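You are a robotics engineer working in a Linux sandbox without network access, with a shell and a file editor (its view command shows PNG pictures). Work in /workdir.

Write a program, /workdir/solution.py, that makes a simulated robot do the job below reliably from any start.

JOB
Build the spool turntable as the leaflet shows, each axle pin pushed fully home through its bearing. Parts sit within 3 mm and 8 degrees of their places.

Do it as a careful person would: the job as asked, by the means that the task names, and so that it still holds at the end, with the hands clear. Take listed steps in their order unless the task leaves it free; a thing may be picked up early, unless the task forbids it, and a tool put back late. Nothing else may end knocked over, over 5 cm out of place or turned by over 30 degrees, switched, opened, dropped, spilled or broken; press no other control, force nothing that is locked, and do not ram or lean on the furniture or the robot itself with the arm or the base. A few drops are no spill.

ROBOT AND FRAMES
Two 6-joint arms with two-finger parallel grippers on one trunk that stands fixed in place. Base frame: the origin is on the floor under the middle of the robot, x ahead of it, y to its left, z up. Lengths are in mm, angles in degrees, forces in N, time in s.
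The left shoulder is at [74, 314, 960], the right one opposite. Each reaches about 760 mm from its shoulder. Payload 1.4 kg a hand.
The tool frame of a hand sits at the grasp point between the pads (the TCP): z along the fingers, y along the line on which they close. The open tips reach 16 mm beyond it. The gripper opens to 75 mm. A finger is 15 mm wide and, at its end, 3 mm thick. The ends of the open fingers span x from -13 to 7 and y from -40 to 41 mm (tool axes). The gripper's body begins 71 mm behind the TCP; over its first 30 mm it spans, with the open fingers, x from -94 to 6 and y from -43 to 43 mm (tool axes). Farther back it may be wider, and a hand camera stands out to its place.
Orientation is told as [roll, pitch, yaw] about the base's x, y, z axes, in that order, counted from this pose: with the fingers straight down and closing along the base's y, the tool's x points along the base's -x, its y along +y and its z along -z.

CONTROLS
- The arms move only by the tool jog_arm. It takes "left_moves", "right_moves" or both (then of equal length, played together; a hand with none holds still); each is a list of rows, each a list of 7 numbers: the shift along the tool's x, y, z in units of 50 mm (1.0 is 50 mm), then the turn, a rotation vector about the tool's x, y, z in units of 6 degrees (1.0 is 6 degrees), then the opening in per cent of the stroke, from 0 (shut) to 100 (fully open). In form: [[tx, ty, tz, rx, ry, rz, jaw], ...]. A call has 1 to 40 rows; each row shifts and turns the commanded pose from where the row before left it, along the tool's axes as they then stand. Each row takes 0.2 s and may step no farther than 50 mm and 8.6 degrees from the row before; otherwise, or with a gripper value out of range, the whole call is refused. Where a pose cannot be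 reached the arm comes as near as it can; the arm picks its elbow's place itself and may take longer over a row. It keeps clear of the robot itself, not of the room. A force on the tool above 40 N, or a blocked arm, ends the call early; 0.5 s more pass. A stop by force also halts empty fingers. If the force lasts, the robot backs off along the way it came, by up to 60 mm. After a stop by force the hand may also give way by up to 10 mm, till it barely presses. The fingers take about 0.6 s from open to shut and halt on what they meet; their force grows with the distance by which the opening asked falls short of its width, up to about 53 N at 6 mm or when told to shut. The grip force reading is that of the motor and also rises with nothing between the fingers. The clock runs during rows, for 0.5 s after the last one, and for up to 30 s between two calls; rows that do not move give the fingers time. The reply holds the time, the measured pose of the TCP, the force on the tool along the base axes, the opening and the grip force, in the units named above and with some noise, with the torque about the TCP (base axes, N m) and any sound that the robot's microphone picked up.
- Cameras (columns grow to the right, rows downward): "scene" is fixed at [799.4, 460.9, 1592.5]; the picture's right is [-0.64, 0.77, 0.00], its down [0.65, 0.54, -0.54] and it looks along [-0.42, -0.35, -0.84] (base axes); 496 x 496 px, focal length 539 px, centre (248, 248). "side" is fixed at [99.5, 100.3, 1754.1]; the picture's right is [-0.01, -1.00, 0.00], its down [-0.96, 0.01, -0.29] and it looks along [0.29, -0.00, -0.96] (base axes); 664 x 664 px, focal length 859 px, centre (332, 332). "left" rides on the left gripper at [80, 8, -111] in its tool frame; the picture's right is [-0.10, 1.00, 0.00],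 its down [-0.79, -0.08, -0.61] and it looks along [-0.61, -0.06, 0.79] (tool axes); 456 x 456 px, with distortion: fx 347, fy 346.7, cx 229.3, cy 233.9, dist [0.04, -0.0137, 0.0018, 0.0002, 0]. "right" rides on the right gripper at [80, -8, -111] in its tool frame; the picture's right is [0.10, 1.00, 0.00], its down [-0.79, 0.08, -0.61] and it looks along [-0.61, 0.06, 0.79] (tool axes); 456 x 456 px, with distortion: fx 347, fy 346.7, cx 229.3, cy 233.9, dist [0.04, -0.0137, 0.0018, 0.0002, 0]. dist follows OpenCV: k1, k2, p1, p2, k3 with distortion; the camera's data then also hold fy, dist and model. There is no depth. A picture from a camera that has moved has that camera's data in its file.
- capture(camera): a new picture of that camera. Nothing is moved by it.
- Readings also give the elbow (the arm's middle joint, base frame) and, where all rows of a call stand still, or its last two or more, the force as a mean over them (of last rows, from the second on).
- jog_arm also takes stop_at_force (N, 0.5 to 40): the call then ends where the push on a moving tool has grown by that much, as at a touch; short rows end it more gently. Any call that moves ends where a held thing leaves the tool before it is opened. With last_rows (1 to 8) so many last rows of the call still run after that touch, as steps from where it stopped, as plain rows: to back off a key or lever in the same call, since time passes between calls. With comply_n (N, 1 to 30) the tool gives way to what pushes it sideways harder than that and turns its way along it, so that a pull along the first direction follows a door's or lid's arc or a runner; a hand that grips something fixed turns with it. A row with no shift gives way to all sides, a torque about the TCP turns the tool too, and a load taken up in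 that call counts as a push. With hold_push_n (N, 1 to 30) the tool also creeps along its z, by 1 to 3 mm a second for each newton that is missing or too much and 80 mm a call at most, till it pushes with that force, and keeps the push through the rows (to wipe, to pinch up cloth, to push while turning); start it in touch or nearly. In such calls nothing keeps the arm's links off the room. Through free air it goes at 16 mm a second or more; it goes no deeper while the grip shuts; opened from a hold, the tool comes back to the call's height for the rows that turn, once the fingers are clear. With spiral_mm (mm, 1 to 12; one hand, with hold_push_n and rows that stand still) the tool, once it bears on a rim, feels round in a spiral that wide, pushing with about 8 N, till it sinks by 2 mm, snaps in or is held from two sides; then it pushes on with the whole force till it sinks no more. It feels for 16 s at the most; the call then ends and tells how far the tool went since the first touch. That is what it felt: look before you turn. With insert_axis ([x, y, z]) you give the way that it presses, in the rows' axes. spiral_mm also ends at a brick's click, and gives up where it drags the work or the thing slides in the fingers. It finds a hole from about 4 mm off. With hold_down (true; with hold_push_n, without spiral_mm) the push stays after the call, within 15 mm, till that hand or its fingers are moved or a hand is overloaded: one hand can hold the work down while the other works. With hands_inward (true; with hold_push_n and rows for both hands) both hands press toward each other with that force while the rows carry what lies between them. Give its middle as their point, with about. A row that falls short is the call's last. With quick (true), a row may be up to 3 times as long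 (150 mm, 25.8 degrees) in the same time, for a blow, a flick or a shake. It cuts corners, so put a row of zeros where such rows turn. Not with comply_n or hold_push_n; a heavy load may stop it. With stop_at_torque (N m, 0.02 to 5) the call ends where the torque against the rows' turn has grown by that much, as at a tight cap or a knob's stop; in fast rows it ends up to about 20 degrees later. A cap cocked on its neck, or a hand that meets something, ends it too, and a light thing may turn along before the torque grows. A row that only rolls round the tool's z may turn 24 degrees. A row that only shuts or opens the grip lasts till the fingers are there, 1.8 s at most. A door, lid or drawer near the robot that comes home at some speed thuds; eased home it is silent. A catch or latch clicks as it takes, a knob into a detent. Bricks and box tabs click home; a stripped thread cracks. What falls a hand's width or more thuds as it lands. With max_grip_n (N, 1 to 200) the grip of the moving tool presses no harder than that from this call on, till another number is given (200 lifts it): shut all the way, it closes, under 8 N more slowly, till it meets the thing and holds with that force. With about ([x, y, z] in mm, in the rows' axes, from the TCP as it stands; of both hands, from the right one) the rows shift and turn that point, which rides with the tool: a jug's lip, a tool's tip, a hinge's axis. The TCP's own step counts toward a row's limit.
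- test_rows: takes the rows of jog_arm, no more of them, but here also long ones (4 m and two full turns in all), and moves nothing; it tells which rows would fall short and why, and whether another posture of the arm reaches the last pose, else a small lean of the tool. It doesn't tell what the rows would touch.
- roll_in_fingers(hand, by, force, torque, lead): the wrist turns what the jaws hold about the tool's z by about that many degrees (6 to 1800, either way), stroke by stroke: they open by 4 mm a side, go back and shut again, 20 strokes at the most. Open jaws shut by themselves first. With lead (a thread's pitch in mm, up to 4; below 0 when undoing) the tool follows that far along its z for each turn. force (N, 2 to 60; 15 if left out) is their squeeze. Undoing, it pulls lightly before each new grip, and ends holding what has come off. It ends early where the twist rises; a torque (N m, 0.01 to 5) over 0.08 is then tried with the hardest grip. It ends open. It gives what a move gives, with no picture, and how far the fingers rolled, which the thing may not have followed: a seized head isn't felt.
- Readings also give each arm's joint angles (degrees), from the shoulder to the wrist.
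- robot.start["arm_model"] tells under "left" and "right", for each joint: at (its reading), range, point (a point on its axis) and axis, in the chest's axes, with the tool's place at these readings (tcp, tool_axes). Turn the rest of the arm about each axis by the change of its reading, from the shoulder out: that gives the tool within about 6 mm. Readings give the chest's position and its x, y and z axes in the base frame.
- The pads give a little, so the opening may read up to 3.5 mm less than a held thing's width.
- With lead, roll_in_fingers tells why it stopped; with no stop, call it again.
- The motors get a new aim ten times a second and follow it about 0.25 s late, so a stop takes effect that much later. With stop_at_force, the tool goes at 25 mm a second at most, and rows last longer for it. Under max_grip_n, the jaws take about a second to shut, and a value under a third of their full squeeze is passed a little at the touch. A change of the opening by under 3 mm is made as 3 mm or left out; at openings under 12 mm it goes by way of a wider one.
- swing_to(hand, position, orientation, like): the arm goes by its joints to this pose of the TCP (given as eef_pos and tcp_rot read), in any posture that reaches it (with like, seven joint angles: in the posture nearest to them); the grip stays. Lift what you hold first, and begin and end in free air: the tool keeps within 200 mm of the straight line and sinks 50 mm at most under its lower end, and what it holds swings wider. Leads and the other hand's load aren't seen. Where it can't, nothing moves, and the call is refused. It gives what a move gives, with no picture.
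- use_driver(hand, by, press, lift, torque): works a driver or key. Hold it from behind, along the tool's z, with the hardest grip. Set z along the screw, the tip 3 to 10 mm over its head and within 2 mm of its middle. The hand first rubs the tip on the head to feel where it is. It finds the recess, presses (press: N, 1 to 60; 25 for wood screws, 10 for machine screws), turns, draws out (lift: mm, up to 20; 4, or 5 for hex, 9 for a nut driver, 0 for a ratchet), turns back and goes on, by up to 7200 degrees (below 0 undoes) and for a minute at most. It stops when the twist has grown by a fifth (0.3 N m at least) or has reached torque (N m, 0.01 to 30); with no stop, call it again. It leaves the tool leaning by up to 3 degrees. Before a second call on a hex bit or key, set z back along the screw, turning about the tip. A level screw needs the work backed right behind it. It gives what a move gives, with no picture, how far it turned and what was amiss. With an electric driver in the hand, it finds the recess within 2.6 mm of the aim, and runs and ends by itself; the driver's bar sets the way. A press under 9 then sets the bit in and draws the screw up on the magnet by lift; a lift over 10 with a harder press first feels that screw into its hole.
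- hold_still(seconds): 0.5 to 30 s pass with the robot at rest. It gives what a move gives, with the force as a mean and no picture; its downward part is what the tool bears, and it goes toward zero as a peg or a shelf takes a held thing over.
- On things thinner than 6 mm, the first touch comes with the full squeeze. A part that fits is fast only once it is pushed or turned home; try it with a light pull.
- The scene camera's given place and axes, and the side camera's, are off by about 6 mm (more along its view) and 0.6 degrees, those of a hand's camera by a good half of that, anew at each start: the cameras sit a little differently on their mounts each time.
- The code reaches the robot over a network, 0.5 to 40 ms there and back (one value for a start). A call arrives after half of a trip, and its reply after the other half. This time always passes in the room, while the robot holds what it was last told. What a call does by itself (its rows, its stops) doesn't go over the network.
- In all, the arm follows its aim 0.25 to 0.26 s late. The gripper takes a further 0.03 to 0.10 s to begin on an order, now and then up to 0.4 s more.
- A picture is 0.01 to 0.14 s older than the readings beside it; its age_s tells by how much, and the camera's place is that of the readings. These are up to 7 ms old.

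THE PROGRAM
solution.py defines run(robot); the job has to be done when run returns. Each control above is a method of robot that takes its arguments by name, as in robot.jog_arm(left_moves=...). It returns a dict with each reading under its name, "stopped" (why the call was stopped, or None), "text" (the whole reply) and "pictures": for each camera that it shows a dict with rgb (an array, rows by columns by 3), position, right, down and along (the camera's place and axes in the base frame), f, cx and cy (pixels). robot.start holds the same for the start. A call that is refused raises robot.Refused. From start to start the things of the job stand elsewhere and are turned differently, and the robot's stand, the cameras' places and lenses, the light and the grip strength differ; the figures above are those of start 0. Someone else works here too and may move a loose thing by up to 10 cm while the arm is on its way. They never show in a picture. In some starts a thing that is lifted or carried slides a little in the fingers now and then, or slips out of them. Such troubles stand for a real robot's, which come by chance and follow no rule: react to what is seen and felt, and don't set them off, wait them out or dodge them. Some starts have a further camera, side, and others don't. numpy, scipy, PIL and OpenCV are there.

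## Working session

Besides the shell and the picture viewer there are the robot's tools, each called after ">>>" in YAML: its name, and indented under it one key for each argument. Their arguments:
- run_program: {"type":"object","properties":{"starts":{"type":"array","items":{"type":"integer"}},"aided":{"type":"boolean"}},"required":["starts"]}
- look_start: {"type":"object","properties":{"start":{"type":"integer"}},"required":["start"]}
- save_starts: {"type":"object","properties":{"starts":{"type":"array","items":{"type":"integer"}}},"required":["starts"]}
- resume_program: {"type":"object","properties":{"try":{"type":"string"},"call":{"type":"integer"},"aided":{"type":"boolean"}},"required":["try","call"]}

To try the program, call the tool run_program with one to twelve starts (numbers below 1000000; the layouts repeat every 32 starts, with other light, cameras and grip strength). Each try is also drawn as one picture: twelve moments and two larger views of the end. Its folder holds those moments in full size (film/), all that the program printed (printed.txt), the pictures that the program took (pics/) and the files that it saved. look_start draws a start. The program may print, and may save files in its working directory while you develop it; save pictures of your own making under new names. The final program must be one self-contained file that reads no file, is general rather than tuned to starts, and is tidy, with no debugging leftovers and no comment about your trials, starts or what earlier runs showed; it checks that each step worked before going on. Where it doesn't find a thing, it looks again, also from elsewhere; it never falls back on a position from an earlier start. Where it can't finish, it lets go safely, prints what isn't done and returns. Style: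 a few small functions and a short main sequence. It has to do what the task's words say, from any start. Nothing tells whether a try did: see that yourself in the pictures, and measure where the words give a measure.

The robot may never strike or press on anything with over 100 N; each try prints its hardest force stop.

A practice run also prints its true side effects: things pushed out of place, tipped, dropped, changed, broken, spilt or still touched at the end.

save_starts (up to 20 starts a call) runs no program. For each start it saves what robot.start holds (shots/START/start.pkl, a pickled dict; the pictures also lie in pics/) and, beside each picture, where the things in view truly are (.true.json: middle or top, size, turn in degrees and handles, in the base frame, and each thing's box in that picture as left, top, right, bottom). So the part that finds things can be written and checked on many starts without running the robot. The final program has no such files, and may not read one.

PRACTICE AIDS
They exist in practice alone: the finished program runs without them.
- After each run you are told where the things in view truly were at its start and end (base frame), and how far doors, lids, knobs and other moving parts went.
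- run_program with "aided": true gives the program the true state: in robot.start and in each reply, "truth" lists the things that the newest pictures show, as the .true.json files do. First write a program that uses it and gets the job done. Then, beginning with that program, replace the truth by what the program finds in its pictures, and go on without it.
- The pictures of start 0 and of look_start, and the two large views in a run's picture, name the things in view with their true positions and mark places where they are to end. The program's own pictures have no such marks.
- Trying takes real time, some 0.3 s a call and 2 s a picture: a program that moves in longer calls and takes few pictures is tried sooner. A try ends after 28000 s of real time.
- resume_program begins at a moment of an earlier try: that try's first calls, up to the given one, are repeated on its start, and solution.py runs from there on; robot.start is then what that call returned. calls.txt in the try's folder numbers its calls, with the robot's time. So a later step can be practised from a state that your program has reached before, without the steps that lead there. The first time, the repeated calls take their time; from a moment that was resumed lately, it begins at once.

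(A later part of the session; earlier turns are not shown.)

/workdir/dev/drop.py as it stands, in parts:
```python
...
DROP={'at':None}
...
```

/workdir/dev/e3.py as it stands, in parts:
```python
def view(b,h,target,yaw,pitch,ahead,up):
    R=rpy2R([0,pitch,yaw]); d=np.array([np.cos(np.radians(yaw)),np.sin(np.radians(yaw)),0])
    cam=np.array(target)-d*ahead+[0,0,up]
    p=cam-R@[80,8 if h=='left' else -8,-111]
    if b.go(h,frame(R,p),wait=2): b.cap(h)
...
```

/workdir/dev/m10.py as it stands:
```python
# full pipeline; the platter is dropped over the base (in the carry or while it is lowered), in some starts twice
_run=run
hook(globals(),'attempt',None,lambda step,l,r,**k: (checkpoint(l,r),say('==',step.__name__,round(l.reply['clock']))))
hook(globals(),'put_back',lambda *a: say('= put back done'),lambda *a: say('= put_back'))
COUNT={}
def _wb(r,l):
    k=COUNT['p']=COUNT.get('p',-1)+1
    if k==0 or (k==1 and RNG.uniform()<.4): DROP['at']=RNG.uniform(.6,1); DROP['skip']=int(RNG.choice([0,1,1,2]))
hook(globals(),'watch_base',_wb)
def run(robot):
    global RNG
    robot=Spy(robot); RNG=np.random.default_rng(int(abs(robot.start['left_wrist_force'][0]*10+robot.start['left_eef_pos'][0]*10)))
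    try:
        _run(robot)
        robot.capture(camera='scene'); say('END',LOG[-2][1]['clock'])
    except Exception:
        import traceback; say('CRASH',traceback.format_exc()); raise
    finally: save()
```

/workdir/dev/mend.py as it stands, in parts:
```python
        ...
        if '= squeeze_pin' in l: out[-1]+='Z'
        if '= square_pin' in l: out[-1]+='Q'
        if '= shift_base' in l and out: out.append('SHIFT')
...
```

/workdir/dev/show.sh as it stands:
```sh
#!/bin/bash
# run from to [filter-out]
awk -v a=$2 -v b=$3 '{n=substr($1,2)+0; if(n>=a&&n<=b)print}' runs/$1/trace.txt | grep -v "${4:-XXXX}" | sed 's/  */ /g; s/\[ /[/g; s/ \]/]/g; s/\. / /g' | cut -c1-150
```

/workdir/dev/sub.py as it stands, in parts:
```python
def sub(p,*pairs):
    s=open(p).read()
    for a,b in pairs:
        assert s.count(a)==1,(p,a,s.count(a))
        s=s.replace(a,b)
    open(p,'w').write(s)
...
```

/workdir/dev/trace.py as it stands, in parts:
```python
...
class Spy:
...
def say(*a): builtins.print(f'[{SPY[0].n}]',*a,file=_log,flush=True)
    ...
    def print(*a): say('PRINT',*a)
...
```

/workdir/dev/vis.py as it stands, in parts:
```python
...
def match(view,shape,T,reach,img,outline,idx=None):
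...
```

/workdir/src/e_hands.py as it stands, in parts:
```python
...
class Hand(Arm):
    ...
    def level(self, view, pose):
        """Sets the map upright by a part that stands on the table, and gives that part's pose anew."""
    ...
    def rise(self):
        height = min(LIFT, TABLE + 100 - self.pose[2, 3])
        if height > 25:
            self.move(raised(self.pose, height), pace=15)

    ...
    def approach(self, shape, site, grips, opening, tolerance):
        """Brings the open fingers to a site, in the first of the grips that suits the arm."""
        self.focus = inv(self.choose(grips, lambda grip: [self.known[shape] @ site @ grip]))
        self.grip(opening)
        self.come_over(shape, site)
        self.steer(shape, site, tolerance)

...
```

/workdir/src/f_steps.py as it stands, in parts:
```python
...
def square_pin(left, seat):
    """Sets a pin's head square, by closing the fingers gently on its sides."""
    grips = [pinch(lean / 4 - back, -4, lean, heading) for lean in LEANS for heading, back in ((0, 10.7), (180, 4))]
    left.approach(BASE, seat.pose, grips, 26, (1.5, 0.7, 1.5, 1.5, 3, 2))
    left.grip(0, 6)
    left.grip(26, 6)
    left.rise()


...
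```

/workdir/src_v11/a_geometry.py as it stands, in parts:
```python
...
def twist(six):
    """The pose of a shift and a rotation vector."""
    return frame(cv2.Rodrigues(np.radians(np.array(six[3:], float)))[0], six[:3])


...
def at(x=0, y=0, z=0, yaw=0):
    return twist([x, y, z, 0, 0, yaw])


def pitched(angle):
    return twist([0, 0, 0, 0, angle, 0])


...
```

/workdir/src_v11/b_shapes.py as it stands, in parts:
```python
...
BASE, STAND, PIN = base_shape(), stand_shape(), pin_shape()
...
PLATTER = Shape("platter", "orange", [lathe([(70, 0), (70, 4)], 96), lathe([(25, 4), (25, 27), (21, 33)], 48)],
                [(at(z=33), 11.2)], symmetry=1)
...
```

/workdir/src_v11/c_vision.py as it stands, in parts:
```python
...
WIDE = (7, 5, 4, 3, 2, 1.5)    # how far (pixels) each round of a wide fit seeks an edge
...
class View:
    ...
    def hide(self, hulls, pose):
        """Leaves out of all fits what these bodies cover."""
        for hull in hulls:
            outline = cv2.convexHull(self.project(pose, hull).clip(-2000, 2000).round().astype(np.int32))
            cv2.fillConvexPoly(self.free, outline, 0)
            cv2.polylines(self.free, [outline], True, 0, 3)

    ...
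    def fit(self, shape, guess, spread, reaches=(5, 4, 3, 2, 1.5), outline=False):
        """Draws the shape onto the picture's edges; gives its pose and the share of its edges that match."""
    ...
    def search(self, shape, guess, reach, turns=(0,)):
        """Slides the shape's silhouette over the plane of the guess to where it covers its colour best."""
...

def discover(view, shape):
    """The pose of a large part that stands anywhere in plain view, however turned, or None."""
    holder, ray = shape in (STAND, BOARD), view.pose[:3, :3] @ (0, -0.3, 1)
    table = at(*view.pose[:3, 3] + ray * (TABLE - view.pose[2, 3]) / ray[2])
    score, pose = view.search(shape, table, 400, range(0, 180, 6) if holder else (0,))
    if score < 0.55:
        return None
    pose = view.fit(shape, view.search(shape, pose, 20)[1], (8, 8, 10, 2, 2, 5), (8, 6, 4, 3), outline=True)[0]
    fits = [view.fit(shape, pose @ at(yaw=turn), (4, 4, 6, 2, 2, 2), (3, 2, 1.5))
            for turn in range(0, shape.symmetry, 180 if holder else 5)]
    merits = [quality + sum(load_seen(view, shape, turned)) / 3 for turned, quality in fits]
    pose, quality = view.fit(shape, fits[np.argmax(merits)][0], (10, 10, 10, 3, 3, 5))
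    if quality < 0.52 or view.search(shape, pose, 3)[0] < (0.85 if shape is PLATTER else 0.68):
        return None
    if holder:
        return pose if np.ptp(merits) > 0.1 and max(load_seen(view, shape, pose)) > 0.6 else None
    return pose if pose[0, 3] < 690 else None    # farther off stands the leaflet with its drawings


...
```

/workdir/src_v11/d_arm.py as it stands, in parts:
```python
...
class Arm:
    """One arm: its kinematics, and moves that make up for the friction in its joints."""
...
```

```bash
cd /workdir && O=runs/043_start4024/ov; python3 dev/mont.py /tmp/a.png 3 0.5 $O/0366.jpg $O/0369.jpg $O/0371.jpg $O/0373.jpg $O/0377.jpg $O/0398.jpg; grep -n "def search" -A32 src/c_vision.py; grep -n "def fit" -A42 src/c_vision.py | head -60; sed -n 60,135p src/b_shapes.py
```

```text
110:    def search(self, shape, guess, reach, turns=(0,)):
111-        """Slides the shape's silhouette over the plane of the guess to where it covers its colour best."""
112-        cell, eye = shape.radius / 45, apply(inv(guess), self.pose[:3, 3])
113-        half, size = 75, 75 + int(reach / cell)
114-        grid = (np.indices((2 * size + 1,) * 2).T - size) * cell
115-        pixels = self.project(guess, np.c_[grid.reshape(-1, 2), np.zeros(grid.size // 2)]).reshape(grid.shape)
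116-        colour, free = sample(self.mask(shape.colour) * self.free, pixels), sample(self.free * ~self.dark, pixels)
117-        best = -np.inf, guess
118-        for turn in turns:
119-            inside = np.zeros((2 * half + 1,) * 2, np.float32)
120-            for hull in shape.hulls:
121-                rays = apply(at(yaw=turn), hull) - eye
122-                shadow = (eye[:2] - rays[:, :2] * eye[2] / rays[:, 2:]) / cell + half
123-                cv2.fillConvexPoly(inside, cv2.convexHull(shadow.clip(-999, 999).round().astype(np.int32)), 1)
124-            around = cv2.dilate(inside, np.ones((13, 13))) - inside
125-            score = (cv2.matchTemplate(colour, 2 * inside - around, cv2.TM_CCORR)
126-                     - cv2.matchTemplate(free, inside, cv2.TM_CCORR)) / inside.sum()
127-            _, top, _, place = cv2.minMaxLoc(score)
128-            if top > best[0]:
129-                best = top, guess @ at(*(np.array(place) - size + half) * cell, 0, turn)
130-        return best
131-
132-
133-def best_of(fits):
134-    return max(fits, key=lambda fit: fit[1], default=(None, 0))
135-
136-
137-def track(view, shape, guess, reach=40):
138-    """The pose of a large part that lies within `reach` mm of the guess, and how well it fits."""
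139-    turn = 5 if shape.symmetry > 1 else 0.01
140-
141-    def best(starts):
142-        return best_of(view.fit(loaded(shape), pose, (10, 10, 5, 1.5, 1.5, turn), WIDE) for pose in starts)
89:    def fit(self, shape, guess, spread, reaches=(5, 4, 3, 2, 1.5), outline=False):
90-        """Draws the shape onto the picture's edges; gives its pose and the share of its edges that match."""
91-        image = 100 * cv2.GaussianBlur(self.mask(shape.colour), (0, 0), 1) if outline else self.image
92-        pose, prior = guess, np.diag(1 / np.square(spread))
93-        for reach in reaches:
94-            found = self.edges(shape, pose, reach, image, outline)
95-            if found is None:
96-                return pose, 0.0
97-            points, targets, normals, weights = found
98-            for _ in range(4):
99-                misses = ((targets - self.project(pose, points)) * normals).sum(1)
100-                trust = 0.3 * weights / (1 + (misses / (0.3 * reach)) ** 2) / max(1, reach / 2) ** 2
101-                seen = inv(self.pose) @ pose
102-                spots = apply(seen, points)
103-                shifts = np.c_[normals, -(normals * spots[:, :2]).sum(1) / spots[:, 2]] @ seen[:3, :3]
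104-                shifts *= self.lens[0, 0] / spots[:, 2:]
105-                slopes = np.c_[shifts, np.radians(np.cross(points, shifts))]
106-                pull = slopes.T @ (trust * misses) - prior @ untwist(inv(guess) @ pose)
107-                pose = pose @ twist(np.linalg.solve(slopes.T @ (slopes * trust[:, None]) + prior, pull))
108-        return pose, float(np.mean(weights * (abs(misses) < 0.8)) * min(1, len(points) / (3 * shape.radius)))
109-
110-    def search(self, shape, guess, reach, turns=(0,)):
111-        """Slides the shape's silhouette over the plane of the guess to where it covers its colour best."""
112-        cell, eye = shape.radius / 45, apply(inv(guess), self.pose[:3, 3])
113-        half, size = 75, 75 + int(reach / cell)
114-        grid = (np.indices((2 * size + 1,) * 2).T - size) * cell
115-        pixels = self.project(guess, np.c_[grid.reshape(-1, 2), np.zeros(grid.size // 2)]).reshape(grid.shape)
116-        colour, free = sample(self.mask(shape.colour) * self.free, pixels), sample(self.free * ~self.dark, pixels)
117-        best = -np.inf, guess
118-        for turn in turns:
119-            inside = np.zeros((2 * half + 1,) * 2, np.float32)
120-            for hull in shape.hulls:
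121-                rays = apply(at(yaw=turn), hull) - eye
122-                shadow = (eye[:2] - rays[:, :2] * eye[2] / rays[:, 2:]) / cell + half
123-                cv2.fillConvexPoly(inside, cv2.convexHull(shadow.clip(-999, 999).round().astype(np.int32)), 1)
124-            around = cv2.dilate(inside, np.ones((13, 13))) - inside
125-            score = (cv2.matchTemplate(colour, 2 * inside - around, cv2.TM_CCORR)
126-                     - cv2.matchTemplate(free, inside, cv2.TM_CCORR)) / inside.sum()
127-            _, top, _, place = cv2.minMaxLoc(score)
128-            if top > best[0]:
129-                best = top, guess @ at(*(np.array(place) - size + half) * cell, 0, turn)
130-        return best
131-
--
211:def fit_loose(view, part, guess):
212-    """The pose of a loose small part, and a merit made up of its edges and its colour."""
213-    pose, quality = view.fit(part, guess, (5, 5, 5, 3, 3, 6), WIDE)
214-    return pose, 0.7 * quality + 0.3 * colour_shown(view, part, pose), part
215-
216-
217-def follow(view, part, guess, inertia=0.015):
218-    """The pose of a loose small part within some 15 mm of the guess, and its merit. Each mm aside costs `inertia`."""
219-    pose = guess
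220-    for step in (8, 3):
221-        starts = [frame(guess[:3, :3], pose[:3, 3] + view.pose[:3, :2] @ shift)
222-                  for shift in product((-step, 0, step), repeat=2)]
223-        pose, merit, _ = max((fit_loose(view, part, start) for start in starts),
224-                             key=lambda fit: fit[1] - inertia * norm((fit[0] - guess)[:3, 3] @ view.pose[:3, :2]))
225-    return pose, merit
226-
        for side in (-1, 1):
            wall = [(10 + (side < 0), -12), (10 + (side < 0), 7), (5, 7), (4, 6), (4, -12)]
            hulls += [apply(fork, [(side * x, y, z) for x, z in wall for y in (-8, 8)]),
                      apply(fork, box((-4, 4), (side * 10.5, side * 13), (-12, -5.35)))]
        rings += [(fork @ at(x) @ pitched(90 * side), radius)
                  for x, side, radius in ((10, 1, 5.2), (4, -1, 4.2), (-4, 1, 5.2), (-11, -1, 4.2))]
    return Shape("base", "teal", hulls, rings, symmetry=120)


def stand_shape():
    rails = [apply(slot, box((-13, 13), (side * 4.3, side * 8.2), (-12, -5))) for slot in SLOTS for side in (-1, 1)]
    pedestal = apply(PEDESTAL, lathe([(6, -13.5), (6, -3.5)]))
    return Shape("bearing stand", "yellow", [box((-90, 90), (-25, 25), (0, 8)), *rails, pedestal], gap=1.5)


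def pin_shape():
    """A pin lies along x, with the middle of its head at the origin."""
    shank = apply(pitched(90), lathe([(3.8, 7), (3.8, 27), (2.6, 28.1)], 24))
    return Shape("pin", "vivid yellow", [box(*[(-6.75, 6.75)] * 3), shank], gap=0.7)


def bearing_shape(name, pose):
    rings = [(pose @ pitched(turn) @ at(z=3.5), radius) for turn in (0, 180) for radius in (9.3, 6.1, 4)]
    return Shape(name, "red", [apply(pose, lathe([(10.9, -3.4), (10.9, 3.4)], 48))], rings, symmetry=1)


@lru_cache
def finger_shape(width):
    tip = [(6.25, 0.1, 14.3), (6.25, 2.8, 14.3), (-5.8, -0.2, 13), (-5.8, 2.8, 13), (6.6, 7.5, -13),
           (6.6, 1.5, -13), (-40, 1.2, -26), (-40, 4, -26)]
    root = [(6.6, 7.5, -13), (6.6, 2, -13), (6.9, 22.6, -50), (6.9, 3, -50), (-30, 3, -45), (-20, 3, -20)]
    return Shape("fingers", "dark", [np.add(part, (0, width / 2, 0)) * (1, side, 1)
                                     for part in (tip, root) for side in (-1, 1)])


@lru_cache
def hand_shape(width):
    """The fingers with the gripper's body and its camera, roughly."""
    finger = np.vstack([box((-3, 7), (0, 3), (15,)), box((-94, 7), (0, 28), (-71,))]) + (0, width / 2, 0)
    camera = apply(at(*CAMERA) @ pitched(-38), box(*[(-20, 20)] * 3))
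    return Shape("hand", "dark", [finger, finger * (1, -1, 1), box((-94, 7), (-43, 43), (-71, -130)), camera], gap=3)


class Seat:
    """A place for a small part on a large one, and whether the part is there."""

    def __init__(self, holder, part, pose):
        self.holder, self.part, self.pose, self.filled = holder, part, pose, holder is not BASE
        screens = [apply(inv(pose), hull) for hull in holder.hulls]
        self.shape = Shape(part.name, part.colour, part.hulls, part.rings, 0.7, screens=screens)


@lru_cache
def assembly(holder, seats):
    """A large part together with the small parts in these seats."""
    hulls = [apply(seat.pose, hull) for seat in seats for hull in seat.part.hulls]
    rings = [(seat.pose @ pose, radius) for seat in seats for pose, radius in seat.part.rings]
    return Shape(holder.name, holder.colour, [*holder.hulls, *hulls], [*holder.rings, *rings])


def loaded(holder):
    return assembly(holder, tuple(seat for seat in SEATS if seat.holder is holder and seat.filled))


CAMERA = np.array([80, 0, -111])    # in the tool's axes

# The origins of the large parts lie on the table. A fork's x points outward.
FORKS = [at(yaw=turn) @ at(46, 0, 17) for turn in (0, 120, 240)]
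SLOTS = [at(x, 0, 20, 90) for x in (24, -22, -68)]
PEDESTAL = at(68, 0, 21.5)

BASE, STAND, PIN = base_shape(), stand_shape(), pin_shape()
WHEEL = bearing_shape("upright bearing", twist([0, 0, 0, 90, 0, 0]))
BEARING = bearing_shape("flat bearing", at())
BOARD = Shape("pin board", "yellow", [box((-70, 70), (-28, 28), (0, 8)), box((-70, 70), (8.3, 16.2), (8, 11))],
              gap=1.5)
```

View /tmp/a.png

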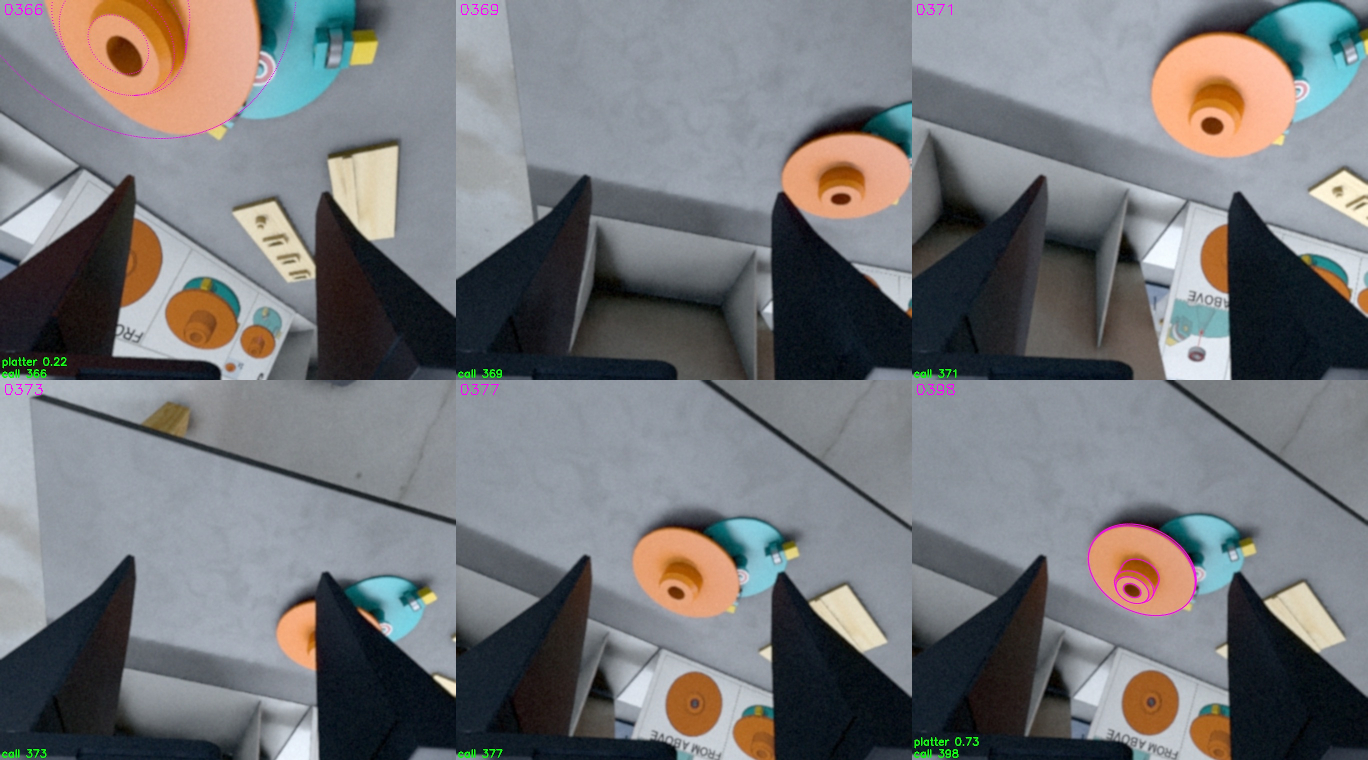

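```bash
cd /workdir && cat dev/t16.py | head -60; sed -n 1,60p src/c_vision.py; grep -n "PLATTER =" -A4 src/b_shapes.py; grep -n "LEAN\|RESTS\|leaning" src/c_vision.py; ls shots | wc -l; nproc
```

```text
exec(open('dev/t14.py').read().split("if __name__")[0])
R=pickle.load(open(sys.argv[1],'rb')); ims=[]
for i,(res,vis,_) in R.items():
    x=D[i]; v=None
    show=[(m,d,nm,pose) for m,d,nm,pose,tilt in res if d>25 and m>(.64 if nm=='pin' else .58) and pose[0,3]<x['known']['bearing stand'][0,3]+70]
    if vis and not any(d<14 and m>.62 for m,d,*_ in res): show+=[(0,0,None,at(*x['stray'][0][0]))]
    for m,d,nm,pose in show:
        v=v or mk(x)[0]; c=v.project(pose,[(4,0,0)])[0].clip(50,400); S={s.name:s for s in SMALL}
        ims.append(overlay(v,[(S[nm],pose)] if nm else [],2,(c[0]-50,c[1]-50,c[0]+50,c[1]+50),text=f"{x['run'][-4:]}:{x['n']} "+(f"{m:.2f} {d:.0f}" if nm else 'MISSED')))
mont(ims,'/tmp/a.png',7); print(len(ims))
# ---------------------------------------------------------------- pictures

COLOURS = {"teal": (160, 200, 0.17), "orange": (10, 32, 0.16), "red": (-25, 12, 0.2),
           "yellow": (30, 75, 0.11), "vivid yellow": (41.5, 66, 0.34)}    # hue from, hue to, least saturation
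WIDE = (7, 5, 4, 3, 2, 1.5)    # how far (pixels) each round of a wide fit seeks an edge


def sample(image, pixels):
    pixels = pixels.astype(np.float32)
    return cv2.remap(image, pixels[..., 0], pixels[..., 1], cv2.INTER_LINEAR)


def white_point(image):
    """The commonest pale tint, which is that of the grey table."""
    value = image.max(2)
    pale = np.vstack([image[(value > 50) & (value < 240) & (image.min(2) > 0.6 * value)][::9], np.ones(3)])
    tints = pale / pale.mean(1, keepdims=True)
    kinds, counts = np.unique((40 * tints).round(), axis=0, return_counts=True)
    return np.median(tints[norm(tints - kinds[counts.argmax()] / 40, axis=1) < 0.05], axis=0).astype(np.float32)


class View:
    """A hand camera's picture, with the camera's pose in the frame in which poses are wanted."""

    def __init__(self, picture, pose):
        self.pose = pose
        self.lens = np.array([[picture["f"], 0, picture["cx"]], [0, picture["fy"], picture["cy"]], [0, 0, 1]])
        self.distortion = np.array(picture["dist"], float)
        self.image = cv2.GaussianBlur(picture["rgb"].astype(np.float32), (0, 0), 0.6)
        self.free = np.ones(self.image.shape[:2], np.float32)
        smooth = cv2.GaussianBlur(self.image, (0, 0), 0.8)
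        self.hue, self.saturation, value = cv2.split(cv2.cvtColor(smooth / white_point(smooth), cv2.COLOR_RGB2HSV))
        self.brightness = np.minimum(value / np.percentile(value, 95), 1)
        self.dark = self.brightness < 0.2
        self.bleached = smooth[..., :2].min(2) > 252    # strong light whitens what is yellow

    def mask(self, colour):
        if colour == "dark":
            return self.dark.astype(np.float32)
        low, high, least = COLOURS[colour]
        strength = self.saturation * (self.brightness if "vivid" in colour else 1)    # shaded wood is yellow too
        tinted = ((self.hue - low) % 360 < high - low) & (strength > least) & ~self.dark
        return (tinted | self.bleached if colour == "yellow" else tinted).astype(np.float32)

    def share(self, colour, pose, points):
        """The share of these points that show the colour."""
        return float(sample(self.mask(colour), self.project(pose, points)[None]).mean())

    def shows(self, shape, pose):
        """The share of a shape that lies in the free part of the picture."""
        return sample(self.free, self.project(pose, shape.points)[None]).mean()

    def project(self, pose, points):
        x, y, z = apply(inv(self.pose) @ pose, points).T
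        x, y = x / np.maximum(z, 1), y / np.maximum(z, 1)
        k1, k2, p1, p2, k3 = self.distortion
        r2 = np.minimum(x * x + y * y, 1.5)
        gain = 1 + r2 * (k1 + r2 * (k2 + r2 * k3)) + 2 * (p1 * y + p2 * x)
        return np.c_[x * gain + p2 * r2, y * gain + p1 * r2] * self.lens.diagonal()[:2] + self.lens[:2, 2]

136:PLATTER = Shape("platter", "orange", [lathe([(70, 0), (70, 4)], 96), lathe([(25, 4), (25, 27), (21, 33)], 48)],
137-                [(at(z=33), 11.2)], symmetry=1)
138-HOLDERS, SMALL = (BASE, STAND, BOARD), (WHEEL, PIN, BEARING)
139-
140-STOCK = [*(Seat(STAND, WHEEL, slot) for slot in SLOTS), Seat(STAND, BEARING, PEDESTAL),
229:    """Fits a small part to each blot of its colour: lying, standing or, where there is little `space`, leaning."""
235:        leaning = [(PIN, at(yaw=yaw) @ pitched(tilt) @ at(-6)) for yaw in range(0, 360, 30) for tilt in (28, -28)]
238:        leaning = [(BEARING, at(yaw=yaw) @ pitched(tilt)) for yaw in range(0, 360, 45) for tilt in (28, 56)]
244:            rests = level + leaning if space(place[:3, 3]) < 22 else level
52
2
```

```bash
cd /workdir && python3 - <<'E'
import sys; sys.path.insert(0,'dev')
from sub import sub
sub('src/c_vision.py',
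('''def discover(view, shape):
''','''def leaning_fits(view, level):
    """Fits of a platter that has fallen onto the base or against it, near a pose in which it would lie level."""
    ray = (level - view.pose)[:3, 3]
    centre = at(*ray * 20 / ray[2]) @ level
    guesses = [view.search(PLATTER, centre @ at(yaw=yaw) @ pitched(16), 30)[1] for yaw in range(0, 360, 45)]
    guesses = [view.fit(PLATTER, pose, (8, 8, 10, 4, 4, 1), (8, 6, 4, 3), outline=True)[0] for pose in guesses]
    return [view.fit(PLATTER, pose, (6, 6, 8, 4, 4, 1), WIDE) for pose in guesses]


def discover(view, shape):
'''),
('''    merits = [quality + sum(load_seen''','''    if shape is PLATTER and fits[0][1] < 0.65:
        fits += leaning_fits(view, pose)
    merits = [quality + sum(load_seen'''))
E
cat > dev/t20.py <<'E'
import sys,glob,pickle,re,time
import numpy as np
def load(d):
    g={}; exec(''.join(open(f).read() for f in sorted(glob.glob(d+'/[a-c]_*.py'))),g); return g
OLD,NEW=load('src_v11'),load('src')
np.set_printoptions(suppress=True,precision=0)
def one(d):
    out=[]
    try: L=pickle.load(open(d+'/log.pkl','rb')); F={n:(p,t,w) for n,p,t,w,_ in pickle.load(open(d+'/fits.pkl','rb'))}
    except Exception: return out
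    for l in open(d+'/trace.txt'):
        m=re.match(r'\[(\d+)\] +discover platter',l)
        if not m: continue
        n=int(m[1]); pic=L[n][1]['pictures']['right']; p,t,w=F[n]; res=[]
        for g in (OLD,NEW):
            v=g['View'](pic,p); v.free[365:]=0; v.hide(g['finger_shape'](round(w)).hulls,t)
            t0=time.process_time(); r=g['discover'](v,g['PLATTER']); dt=time.process_time()-t0
            res.append(None if r is None else (*r[:3,3].round().tolist(),round(np.degrees(np.arccos(min(1,r[2,2])))),round(v.fit(g['PLATTER'],r,(1,)*6,(1.5,))[1],2)))
        T=[x for x in L[n][1].get('truth') or [] if 'platter' in x['name']]
        out.append((d[5:],n,res,[(x['centre'],x['tilt']) for x in T],round(dt,1)))
    return out
if __name__=='__main__':
    from multiprocessing import Pool
    ds=[d for r in sys.argv[1:] for d in sorted(glob.glob(f'runs/{r}_*'))]
    R=[x for o in Pool(2).map(one,ds) for x in o]
    print(len(R),'views; found old',sum(r[2][0] is not None for r in R),'new',sum(r[2][1] is not None for r in R),'max time',max(r[4] for r in R))
    for r in R:
        if r[2][0]!=r[2][1]: print(r)
    print('still none while visible:',[(r[0][-4:],r[1],r[3][0][1]) for r in R if r[2][1] is None and r[3]])
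E
timeout 550 python3 dev/t20.py 043 041 039 028 025
```

```text
71 views; found old 51 new 60 max time 0.8
('043_start4024', 369, [None, (473.0, 35.0, 751.0, 16, 0.71)], [([475.0, 21.0, 765.0], 16)], 0.7)
('043_start4024', 371, [None, (468.0, 48.0, 759.0, 18, 0.72)], [([475.0, 21.0, 765.0], 16)], 0.7)
('043_start4024', 377, [None, (465.0, 55.0, 754.0, 18, 0.73)], [([475.0, 21.0, 765.0], 16)], 0.6)
('043_start4024', 379, [None, (472.0, 36.0, 751.0, 16, 0.71)], [([475.0, 21.0, 765.0], 16)], 0.8)
('043_start4024', 381, [None, (469.0, 47.0, 759.0, 18, 0.72)], [([475.0, 21.0, 765.0], 16)], 0.6)
('043_start4024', 387, [None, (465.0, 54.0, 754.0, 18, 0.74)], [([475.0, 21.0, 765.0], 16)], 0.7)
('043_start4024', 390, [None, (473.0, 35.0, 751.0, 16, 0.71)], [([475.0, 21.0, 765.0], 16)], 0.7)
('043_start4024', 392, [None, (469.0, 47.0, 759.0, 18, 0.71)], [([475.0, 21.0, 765.0], 16)], 0.8)
('043_start4107', 391, [(446.0, 42.0, 758.0, 17, 0.79), (445.0, 41.0, 759.0, 17, 0.79)], [([438.0, 49.0, 779.0], 18)], 0.6)
('043_start4122', 462, [(483.0, 37.0, 765.0, 18, 0.74), (483.0, 37.0, 766.0, 18, 0.74)], [([486.0, 20.0, 779.0], 17)], 0.6)
('028_start3558', 294, [None, (438.0, -76.0, 753.0, 17, 0.72)], [([444.0, -94.0, 765.0], 16)], 0.7)
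('028_start3558', 298, [(478.0, -131.0, 767.0, 0, 0.71), (477.0, -131.0, 767.0, 0, 0.71)], [([444.0, -94.0, 765.0], 16)], 0.6)
still none while visible: [('4024', 373, 16), ('4024', 375, 16), ('4024', 383, 16), ('4024', 385, 16), ('4024', 394, 16), ('4024', 396, 16), ('4107', 3, 0), ('4107', 5, 0), ('4115', 3, 0), ('4115', 5, 0), ('3558', 296, 16)]
```

```bash
cd /workdir && python3 - <<'E'
import glob,pickle,re
for d in sorted(glob.glob('runs/043_*')):
    L=pickle.load(open(d+'/log.pkl','rb')); lines=open(d+'/trace.txt').read().split('\n'); out=[]
    for i,l in enumerate(lines):
        if 'INJECTED DROP' in l or 'PRINT Trying again: stopped' in l and 'right' in l:
            n=int(re.match(r'\[(\d+)',l)[1])
            k=next(k for k in range(n+1,len(L)) if L[k][0]=='cap')
            T=L[k][1]['truth']; p=[t for t in T if 'platter' in t['name']]
            out.append((n,[(t['centre'][2],t['tilt']) for t in p]))
    print(d[5:],out)
E
dev/show.sh 043_start4122 536 552 "nudge"; dev/show.sh 043_start4104 331 352 "nudge"
```

```text
043_start4024 [(361, [(765.0, 16)])]
043_start4101 [(337, [(765.0, 16)])]
043_start4104 [(331, [(774.0, 0)]), (470, [(764.0, 15)])]
043_start4107 [(383, [(779.0, 18)]), (456, [(764.0, 15)])]
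043_start4110 [(569, [(746.0, 0)]), (588, [(746.0, 0)]), (635, [(774.0, 0)]), (683, [(746.0, 0)])]
043_start4115 [(530, [(765.0, 16)]), (583, [(774.0, 0)])]
043_start4122 [(454, [(779.0, 17)]), (563, [(774.0, 0)])]
043_start4125 [(350, [(764.0, 16)])]
[536] track base q0.80 [498.2 26.1 729 -0 -0 -92.5] moved [-0.1 -0.2 -0.1 -0 -0 -0.]
[536] seen_in pin [-0.9 -0.4 -0.4 1.4 -0.2 0.3] p1 q0.75
[538] track base q0.81 [497.6 27.6 731.1 0 0.5 -92.7] moved [-1.5 -0.7 2 0 0.5 -0.2]
[539] track base q0.81 [497.5 26.9 731.1 0 -0 -92.7] moved [-0 -0.1 -0.1 0 -0 -0.]
[539] seen_in pin [-1 -0.2 -0.1 7 -0.3 0.3] p2 q0.90
[540] track base q0.81 [497.3 27 731 -0.1 0 -92.7] moved [-0 -0.1 -0.1 -0.1 0 -0.]
[540] seen_in flat bearing [-0.2 0 -0 0.1 0.3 -0.] p q0.97
[540] = put back done
[540] = take_platter ['left', 'right']
[542] grip right 75 -> 74.8 0.1
[544] track platter q0.77 [649.2 -149 734 0 -0.1 10.4] moved [85.4 48.7 -0.3 0.1 -0.1 -0.]
[544] TROUBLE in take_platter : the right hand cannot reach [644 -150 823.]
[544] PRINT Trying again: the right hand cannot reach [644 -150 823.].
[544] = take_platter ['left', 'right']
[546] grip right 75 -> 74.8 0.0
[548] track platter q0.84 [649.8 -149.9 736.9 0.1 -0.1 10.4] moved [0.6 -0.9 3.2 0.1 -0.1 0.]
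[550] track platter q0.71 [650.1 -150.7 736.9 -0 -0.1 10.4] moved [0.4 -0.7 -0 -0 -0.1 -0.]
[552] track platter q0.68 [650.1 -150.2 737 0 -0 10.4] moved [0.1 0.5 0.1 0 -0 0.]
[552] steered [-0.8 0.1 -0.6 -0 0.2 0.] lean 35 j3 64
[331] INJECTED DROP of platter at [427 34 814.]
[331] TROUBLE in lower : injected drop
[331] PRINT Trying again: injected drop.
[332] grip right 0 -> 0.0 39.6
[332] = put_back
[332] = take_platter ['left', 'right']
[334] grip right 75 -> 75.0 0.1
[336] track platter q0.79 [441.2 25.1 762.9 2 -1 41.1] moved [3.9 -16.1 -35.9 -0.1 -0 -0.]
[338] track platter q0.80 [440.6 25 763 1.9 -1 41.1] moved [-0.5 0.4 0.1 -0.1 -0.1 -0.]
[340] track platter q0.76 [441.3 23.9 763 1.9 -1.1 41.1] moved [-0.2 -1.3 0 -0 -0 -0.]
[343] track platter q0.74 [441.9 23.3 763.2 2 -1.1 41.1] moved [0.1 -0.8 0.2 0.1 -0 -0.]
[343] steered [-0.6 0.9 -0.7 -0.2 0 0.6] lean 16 j3 72
[344] grip right 0 -> 50.0 51.0
[348] letgo platter [-0.6, -0.4, -0.3]
[349] grip right 75 -> 75.0 0.0
[351] CHECKPOINT
[351] == settle_pins 783
```

```bash
cd /workdir && python3 - <<'E'
import glob,re,collections
c=collections.Counter()
for f in glob.glob('runs/0[34]*/trace.txt'):
    on=False
    for l in open(f):
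        if '= square_pin' in l: on=True
        m=re.search(r'grip left 0 -> ([\d.]+)',l)
        if on and m: c[round(float(m[1])*2)/2]+=1; on=False
        if 'TROUBLE' in l: on=False
print(sorted(c.items()))
import sys; sys.path.insert(0,'dev')
from sub import sub
sub('src/f_steps.py',
('''    left.approach(BASE, seat.pose, grips, 26, (1.5, 0.7, 1.5, 1.5, 3, 2))
    left.grip(0, 6)
    left.grip(26, 6)
    left.rise()
''','''    for roll in (0, 18):    # a head that is met corner to corner does not turn
        left.approach(BASE, seat.pose @ twist([0, 0, 0, roll, 0, 0]), grips, 26, (1.5, 0.7, 1.5, 1.5, 3, 2))
        width = left.grip(0, 6)
        left.grip(26, 6)
        left.rise()
        if width < 17:
            return
'''))
E
python3 - <<'E'
s=open('/workdir/dev/m10.py').read()
s=s.replace("def run(robot):","""# the first squaring in each recheck is told that it met the corners, so that the rolled grip is exercised
_grip=Arm.grip
def grip(self,width,force=200):
    r=_grip(self,width,force)
    f=sys._getframe(1)
    if f.f_code.co_name=='square_pin' and width==0 and f.f_locals['roll']==0 and COUNT.get('sq',0)<3:
        COUNT['sq']=COUNT.get('sq',0)+1; say('INJECTED CORNERS'); return 18.8
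    return r
Arm.grip=grip
def run(robot):""",1)
open('/workdir/dev/m11.py','w').write(s)
E
./mk.sh m11
```

```text
[(13.5, 23), (14.0, 103), (15.0, 3), (15.5, 5), (16.0, 1), (16.5, 1), (19.0, 3)]
```

>>> run_program:
  starts: [4130,4133,4140,4143,4146,4151,4154,4159]
  aided: true

```text
start 4130: the program ran to its end; ended at 1305 s after 638 calls; force stops 0; side effects: none; picture: runs/044_start4130/film.png
truly, at the start (base frame, mm): teal turntable base middle [448.0, 42.0, 748.0], turned 71.0 degrees; skate bearing middle [532.0, 321.0, 750.0], turned -150.0 degrees; yellow axle pin middle [390.0, 284.0, 745.0], turned -57.0 degrees; skate bearing middle [528.0, 275.0, 750.0], turned -150.0 degrees; yellow axle pin middle [415.0, 246.0, 745.0], turned -57.0 degrees; skate bearing middle [525.0, 229.0, 750.0], turned -151.0 degrees; yellow axle pin middle [440.0, 208.0, 745.0], turned -57.0 degrees; skate bearing middle [522.0, 185.0, 751.0], turned -94.0 degrees; orange spool platter middle [486.0, -182.0, 746.0], turned 137.0 degrees; pin board middle [414.0, 246.0, 736.0], turned -57.0 degrees; bearing stand middle [527.0, 253.0, 741.0], turned -94.0 degrees; turntable leaflet middle [729.0, 285.0, 863.0], turned -90.0 degrees; red scrap tray middle [510.0, 620.0, 741.0], turned -90.0 degrees
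truly, at the end (base frame, mm): teal turntable base middle [422.0, 21.0, 748.0], turned -68.0 degrees; skate bearing middle [542.0, 260.0, 750.0], turned 175.0 degrees; yellow axle pin middle [414.0, -32.0, 747.0], turned -7.0 degrees; skate bearing middle [464.0, 39.0, 747.0], turned 115.0 degrees; yellow axle pin middle [380.0, 54.0, 747.0], turned -128.0 degrees; skate bearing middle [416.0, -24.0, 747.0], turned -3.0 degrees; yellow axle pin middle [471.0, 41.0, 747.0], turned 112.0 degrees; skate bearing middle [386.0, 50.0, 746.0], turned 52.0 degrees; orange spool platter middle [418.0, -112.0, 746.0], turned 137.0 degrees; pin board middle [414.0, 246.0, 736.0], turned -57.0 degrees; bearing stand middle [536.0, 192.0, 741.0], turned -95.0 degrees; red scrap tray middle [510.0, 620.0, 741.0], turned -90.0 degrees

start 4133: the program ran to its end; ended at 1654 s after 712 calls; force stops 0; side effects: none; picture: runs/044_start4133/film.png
truly, at the start (base frame, mm): teal turntable base middle [492.0, -71.0, 748.0], turned 126.0 degrees; skate bearing middle [637.0, 228.0, 750.0], turned -147.0 degrees; yellow axle pin middle [458.0, 224.0, 745.0], turned -108.0 degrees; skate bearing middle [635.0, 183.0, 750.0], turned -148.0 degrees; yellow axle pin middle [444.0, 181.0, 745.0], turned -108.0 degrees; skate bearing middle [634.0, 137.0, 750.0], turned -148.0 degrees; yellow axle pin middle [429.0, 137.0, 745.0], turned -108.0 degrees; skate bearing middle [633.0, 93.0, 751.0], turned -92.0 degrees; orange spool platter middle [508.0, -286.0, 746.0], turned -157.0 degrees; knurled collar middle [450.0, 700.0, 736.0], turned -90.0 degrees; red scrap tray middle [560.0, 520.0, 741.0], turned -90.0 degrees; blue silicone sock middle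 [520.0, 650.0, 744.0], turned -90.0 degrees; pin board middle [443.0, 181.0, 736.0], turned -108.0 degrees
truly, at the end (base frame, mm): teal turntable base middle [436.0, 17.0, 748.0], turned 29.0 degrees; skate bearing middle [413.0, -22.0, 746.0], turned 149.0 degrees; yellow axle pin middle [409.0, -29.0, 746.0], turned -28.0 degrees; skate bearing middle [414.0, 57.0, 747.0], turned 29.0 degrees; yellow axle pin middle [410.0, 63.0, 747.0], turned -151.0 degrees; skate bearing middle [482.0, 16.0, 746.0], turned -91.0 degrees; yellow axle pin middle [490.0, 16.0, 747.0], turned 90.0 degrees; skate bearing middle [436.0, 17.0, 761.0], turned -130.0 degrees; orange spool platter middle [435.0, 17.0, 774.0], turned -120.0 degrees; pin board middle [443.0, 181.0, 736.0], turned -108.0 degrees; red scrap tray middle [560.0, 520.0, 741.0], turned -90.0 degrees; blue silicone sock middle [520.0, 650.0, 744.0], turned -90.0 degrees; knurled collar middle [450.0, 700.0, 736.0], turned -90.0 degrees

start 4140: the program ran to its end; ended at 1488 s after 683 calls; force stops 0; side effects: none; picture: runs/044_start4140/film.png
truly, at the start (base frame, mm): teal turntable base middle [522.0, 68.0, 748.0], turned 89.0 degrees; skate bearing middle [607.0, 317.0, 750.0], turned -156.0 degrees; yellow axle pin middle [497.0, 328.0, 745.0], turned -96.0 degrees; skate bearing middle [599.0, 271.0, 750.0], turned -157.0 degrees; yellow axle pin middle [493.0, 283.0, 745.0], turned -96.0 degrees; skate bearing middle [591.0, 226.0, 750.0], turned -157.0 degrees; yellow axle pin middle [488.0, 237.0, 745.0], turned -96.0 degrees; skate bearing middle [583.0, 183.0, 751.0], turned -100.0 degrees; orange spool platter middle [518.0, -133.0, 746.0], turned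 143.0 degrees; pin board middle [492.0, 283.0, 736.0], turned -96.0 degrees; bearing stand middle [595.0, 250.0, 741.0], turned -100.0 degrees
truly, at the end (base frame, mm): teal turntable base middle [500.0, 52.0, 748.0], turned -175.0 degrees; skate bearing middle [459.0, 72.0, 746.0], turned 65.0 degrees; yellow axle pin middle [544.0, 83.0, 747.0], turned 124.0 degrees; skate bearing middle [538.0, 79.0, 746.0], turned -55.0 degrees; yellow axle pin middle [452.0, 75.0, 747.0], turned -115.0 degrees; skate bearing middle [504.0, 7.0, 746.0], turned -175.0 degrees; yellow axle pin middle [504.0, 0.0, 747.0], turned 4.0 degrees; skate bearing middle [500.0, 52.0, 761.0], turned -119.0 degrees; orange spool platter middle [499.0, 53.0, 774.0], turned 171.0 degrees; pin board middle [492.0, 283.0, 736.0], turned -96.0 degrees; bearing stand middle [593.0, 250.0, 741.0], turned -101.0 degrees

start 4143: the program ran to its end; ended at 1520 s after 688 calls; force stops 0; side effects: none; picture: runs/044_start4143/film.png
truly, at the start (base frame, mm): teal turntable base middle [537.0, 15.0, 748.0], turned 29.0 degrees; skate bearing middle [583.0, 331.0, 750.0], turned -147.0 degrees; yellow axle pin middle [486.0, 255.0, 745.0], turned -115.0 degrees; skate bearing middle [582.0, 285.0, 750.0], turned -148.0 degrees; yellow axle pin middle [467.0, 213.0, 745.0], turned -115.0 degrees; skate bearing middle [580.0, 239.0, 750.0], turned -148.0 degrees; yellow axle pin middle [447.0, 171.0, 745.0], turned -115.0 degrees; skate bearing middle [579.0, 195.0, 751.0], turned -92.0 degrees; orange spool platter middle [555.0, -168.0, 746.0], turned 165.0 degrees; knurled collar middle [500.0, 750.0, 736.0], turned -90.0 degrees; pin board middle [466.0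, 213.0, 736.0], turned -115.0 degrees; red scrap tray middle [610.0, 570.0, 741.0], turned -90.0 degrees
truly, at the end (base frame, mm): teal turntable base middle [509.0, 12.0, 748.0], turned -68.0 degrees; skate bearing middle [473.0, 41.0, 747.0], turned -128.0 degrees; yellow axle pin middle [501.0, -40.0, 747.0], turned -6.0 degrees; skate bearing middle [502.0, -33.0, 746.0], turned 171.0 degrees; yellow axle pin middle [467.0, 45.0, 747.0], turned -128.0 degrees; skate bearing middle [551.0, 29.0, 746.0], turned -68.0 degrees; yellow axle pin middle [558.0, 32.0, 747.0], turned 113.0 degrees; skate bearing middle [509.0, 12.0, 761.0], turned -116.0 degrees; orange spool platter middle [509.0, 12.0, 774.0], turned -176.0 degrees; pin board middle [466.0, 213.0, 736.0], turned -115.0 degrees; bearing stand middle [580.0, 261.0, 741.0], turned -92.0 degrees; red scrap tray middle [610.0, 570.0, 741.0], turned -90.0 degrees

start 4146: the program ran to its end; ended at 1265 s after 569 calls; force stops 0; side effects: none; picture: runs/044_start4146/film.png
truly, at the start (base frame, mm): teal turntable base middle [423.0, 21.0, 748.0], turned 99.0 degrees; skate bearing middle [482.0, 324.0, 750.0], turned -142.0 degrees; yellow axle pin middle [358.0, 286.0, 745.0], turned -92.0 degrees; skate bearing middle [484.0, 279.0, 750.0], turned -143.0 degrees; yellow axle pin middle [356.0, 240.0, 745.0], turned -92.0 degrees; skate bearing middle [487.0, 233.0, 750.0], turned -143.0 degrees; yellow axle pin middle [354.0, 194.0, 745.0], turned -92.0 degrees; skate bearing middle [489.0, 189.0, 751.0], turned -87.0 degrees; orange spool platter middle [462.0, -200.0, 746.0], turned -156.0 degrees; knurled collar middle [400.0, 750.0, 736.0], turned -90.0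 degrees; blue silicone sock middle [470.0, 700.0, 744.0], turned -90.0 degrees; red scrap tray middle [510.0, 570.0, 741.0], turned -90.0 degrees; orange cooling duct middle [560.0, 710.0, 748.0], turned -90.0 degrees; pin board middle [356.0, 240.0, 736.0], turned -92.0 degrees; bearing stand middle [486.0, 257.0, 741.0], turned -87.0 degrees
truly, at the end (base frame, mm): teal turntable base middle [421.0, 32.0, 748.0], turned -73.0 degrees; skate bearing middle [387.0, 63.0, 747.0], turned 44.0 degrees; yellow axle pin middle [410.0, -20.0, 746.0], turned -11.0 degrees; skate bearing middle [411.0, -12.0, 746.0], turned -12.0 degrees; yellow axle pin middle [382.0, 68.0, 747.0], turned -130.0 degrees; skate bearing middle [465.0, 46.0, 746.0], turned -73.0 degrees; yellow axle pin middle [472.0, 48.0, 747.0], turned 109.0 degrees; skate bearing middle [421.0, 32.0, 761.0], turned -95.0 degrees; orange spool platter middle [421.0, 33.0, 774.0], turned -127.0 degrees; pin board middle [356.0, 240.0, 736.0], turned -92.0 degrees; bearing stand middle [486.0, 256.0, 741.0], turned -87.0 degrees; red scrap tray middle [510.0, 570.0, 741.0], turned -90.0 degrees; blue silicone sock middle [470.0, 700.0, 744.0], turned -90.0 degrees

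start 4151: the program ran to its end; ended at 1653 s after 756 calls; force stops 0; side effects: none; picture: runs/044_start4151/film.png
truly, at the start (base frame, mm): teal turntable base middle [401.0, 114.0, 748.0], turned 158.0 degrees; skate bearing middle [438.0, 407.0, 750.0], turned -124.0 degrees; yellow axle pin middle [327.0, 367.0, 745.0], turned -109.0 degrees; skate bearing middle [455.0, 365.0, 750.0], turned -124.0 degrees; yellow axle pin middle [312.0, 324.0, 745.0], turned -109.0 degrees; skate bearing middle [472.0, 322.0, 750.0], turned -125.0 degrees; yellow axle pin middle [297.0, 280.0, 745.0], turned -109.0 degrees; skate bearing middle [489.0, 281.0, 751.0], turned -68.0 degrees; orange spool platter middle [392.0, -134.0, 746.0], turned -65.0 degrees; pin board middle [311.0, 324.0, 736.0], turned -109.0 degrees; bearing stand middle [463.0, 344.0, 741.0], turned -68.0 degrees
truly, at the end (base frame, mm): teal turntable base middle [450.0, 38.0, 748.0], turned 52.0 degrees; skate bearing middle [414.0, 66.0, 746.0], turned -128.0 degrees; yellow axle pin middle [443.0, -15.0, 747.0], turned -8.0 degrees; skate bearing middle [444.0, -8.0, 746.0], turned -8.0 degrees; yellow axle pin middle [408.0, 71.0, 747.0], turned -127.0 degrees; skate bearing middle [493.0, 55.0, 747.0], turned -72.0 degrees; yellow axle pin middle [500.0, 58.0, 747.0], turned 115.0 degrees; skate bearing middle [451.0, 38.0, 761.0], turned -95.0 degrees; orange spool platter middle [450.0, 37.0, 774.0], turned -47.0 degrees; pin board middle [311.0, 324.0, 736.0], turned -109.0 degrees; bearing stand middle [463.0, 343.0, 741.0], turned -68.0 degrees; red scrap tray middle [460.0, 670.0, 741.0], turned -90.0 degrees; turntable leaflet middle [679.0, 335.0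, 863.0], turned -90.0 degrees

start 4154: the program ran to its end; ended at 1352 s after 608 calls; force stops 0; side effects: none; picture: runs/044_start4154/film.png
truly, at the start (base frame, mm): teal turntable base middle [533.0, 36.0, 748.0], turned -61.0 degrees; skate bearing middle [588.0, 336.0, 750.0], turned -136.0 degrees; yellow axle pin middle [453.0, 343.0, 745.0], turned -76.0 degrees; skate bearing middle [596.0, 290.0, 750.0], turned -137.0 degrees; yellow axle pin middle [464.0, 299.0, 745.0], turned -76.0 degrees; skate bearing middle [603.0, 245.0, 750.0], turned -138.0 degrees; yellow axle pin middle [476.0, 254.0, 745.0], turned -76.0 degrees; skate bearing middle [610.0, 202.0, 751.0], turned -81.0 degrees; orange spool platter middle [572.0, -215.0, 746.0], turned -58.0 degrees; pin board middle [464.0, 299.0, 736.0], turned -76.0 degrees; bearing stand middle [599.0, 269.0, 741.0], turned -81.0 degrees
truly, at the end (base frame, mm): teal turntable base middle [497.0, 26.0, 748.0], turned 180.0 degrees; skate bearing middle [497.0, -20.0, 746.0], turned 179.0 degrees; yellow axle pin middle [497.0, -28.0, 747.0], turned -2.0 degrees; skate bearing middle [458.0, 49.0, 746.0], turned -120.0 degrees; yellow axle pin middle [452.0, 53.0, 747.0], turned -122.0 degrees; skate bearing middle [537.0, 48.0, 746.0], turned -61.0 degrees; yellow axle pin middle [543.0, 52.0, 747.0], turned 120.0 degrees; skate bearing middle [497.0, 26.0, 761.0], turned -102.0 degrees; orange spool platter middle [497.0, 26.0, 774.0], turned -33.0 degrees; pin board middle [464.0, 299.0, 736.0], turned -76.0 degrees; bearing stand middle [599.0, 269.0, 741.0], turned -80.0 degrees

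start 4159: the program ran to its end; ended at 1456 s after 709 calls; force stops 0; side effects: tt platter on the floor; picture: runs/044_start4159/film.png
truly, at the start (base frame, mm): teal turntable base middle [444.0, -24.0, 748.0], turned 31.0 degrees; skate bearing middle [569.0, 278.0, 750.0], turned -144.0 degrees; yellow axle pin middle [401.0, 208.0, 745.0], turned -60.0 degrees; skate bearing middle [570.0, 232.0, 750.0], turned -145.0 degrees; yellow axle pin middle [424.0, 169.0, 745.0], turned -60.0 degrees; skate bearing middle [572.0, 186.0, 750.0], turned -145.0 degrees; yellow axle pin middle [447.0, 129.0, 745.0], turned -60.0 degrees; skate bearing middle [573.0, 142.0, 751.0], turned -88.0 degrees; orange spool platter middle [477.0, -243.0, 746.0], turned -126.0 degrees; pin board middle [424.0, 168.0, 736.0], turned -60.0 degrees; bearing stand middle [571.0, 210.0, 741.0], turned -88.0 degrees; turntable leaflet middle [729.0, 185.0, 863.0], turned -90.0 degrees; red scrap tray middle [510.0, 520.0, 741.0], turned -90.0 degrees
truly, at the end (base frame, mm): teal turntable base middle [403.0, -12.0, 748.0], turned -75.0 degrees; skate bearing middle [371.0, 21.0, 747.0], turned 37.0 degrees; yellow axle pin middle [390.0, -63.0, 747.0], turned -12.0 degrees; skate bearing middle [391.0, -56.0, 747.0], turned 164.0 degrees; yellow axle pin middle [365.0, 26.0, 747.0], turned -133.0 degrees; skate bearing middle [447.0, 0.0, 746.0], turned -75.0 degrees; yellow axle pin middle [455.0, 2.0, 747.0], turned 104.0 degrees; skate bearing middle [403.0, -12.0, 761.0], turned -112.0 degrees; orange spool platter middle [417.0, -188.0, 16.0], turned 69.0 degrees; pin board middle [424.0, 168.0, 736.0], turned -60.0 degrees; bearing stand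 middle [569.0, 211.0, 741.0], turned -90.0 degrees
```

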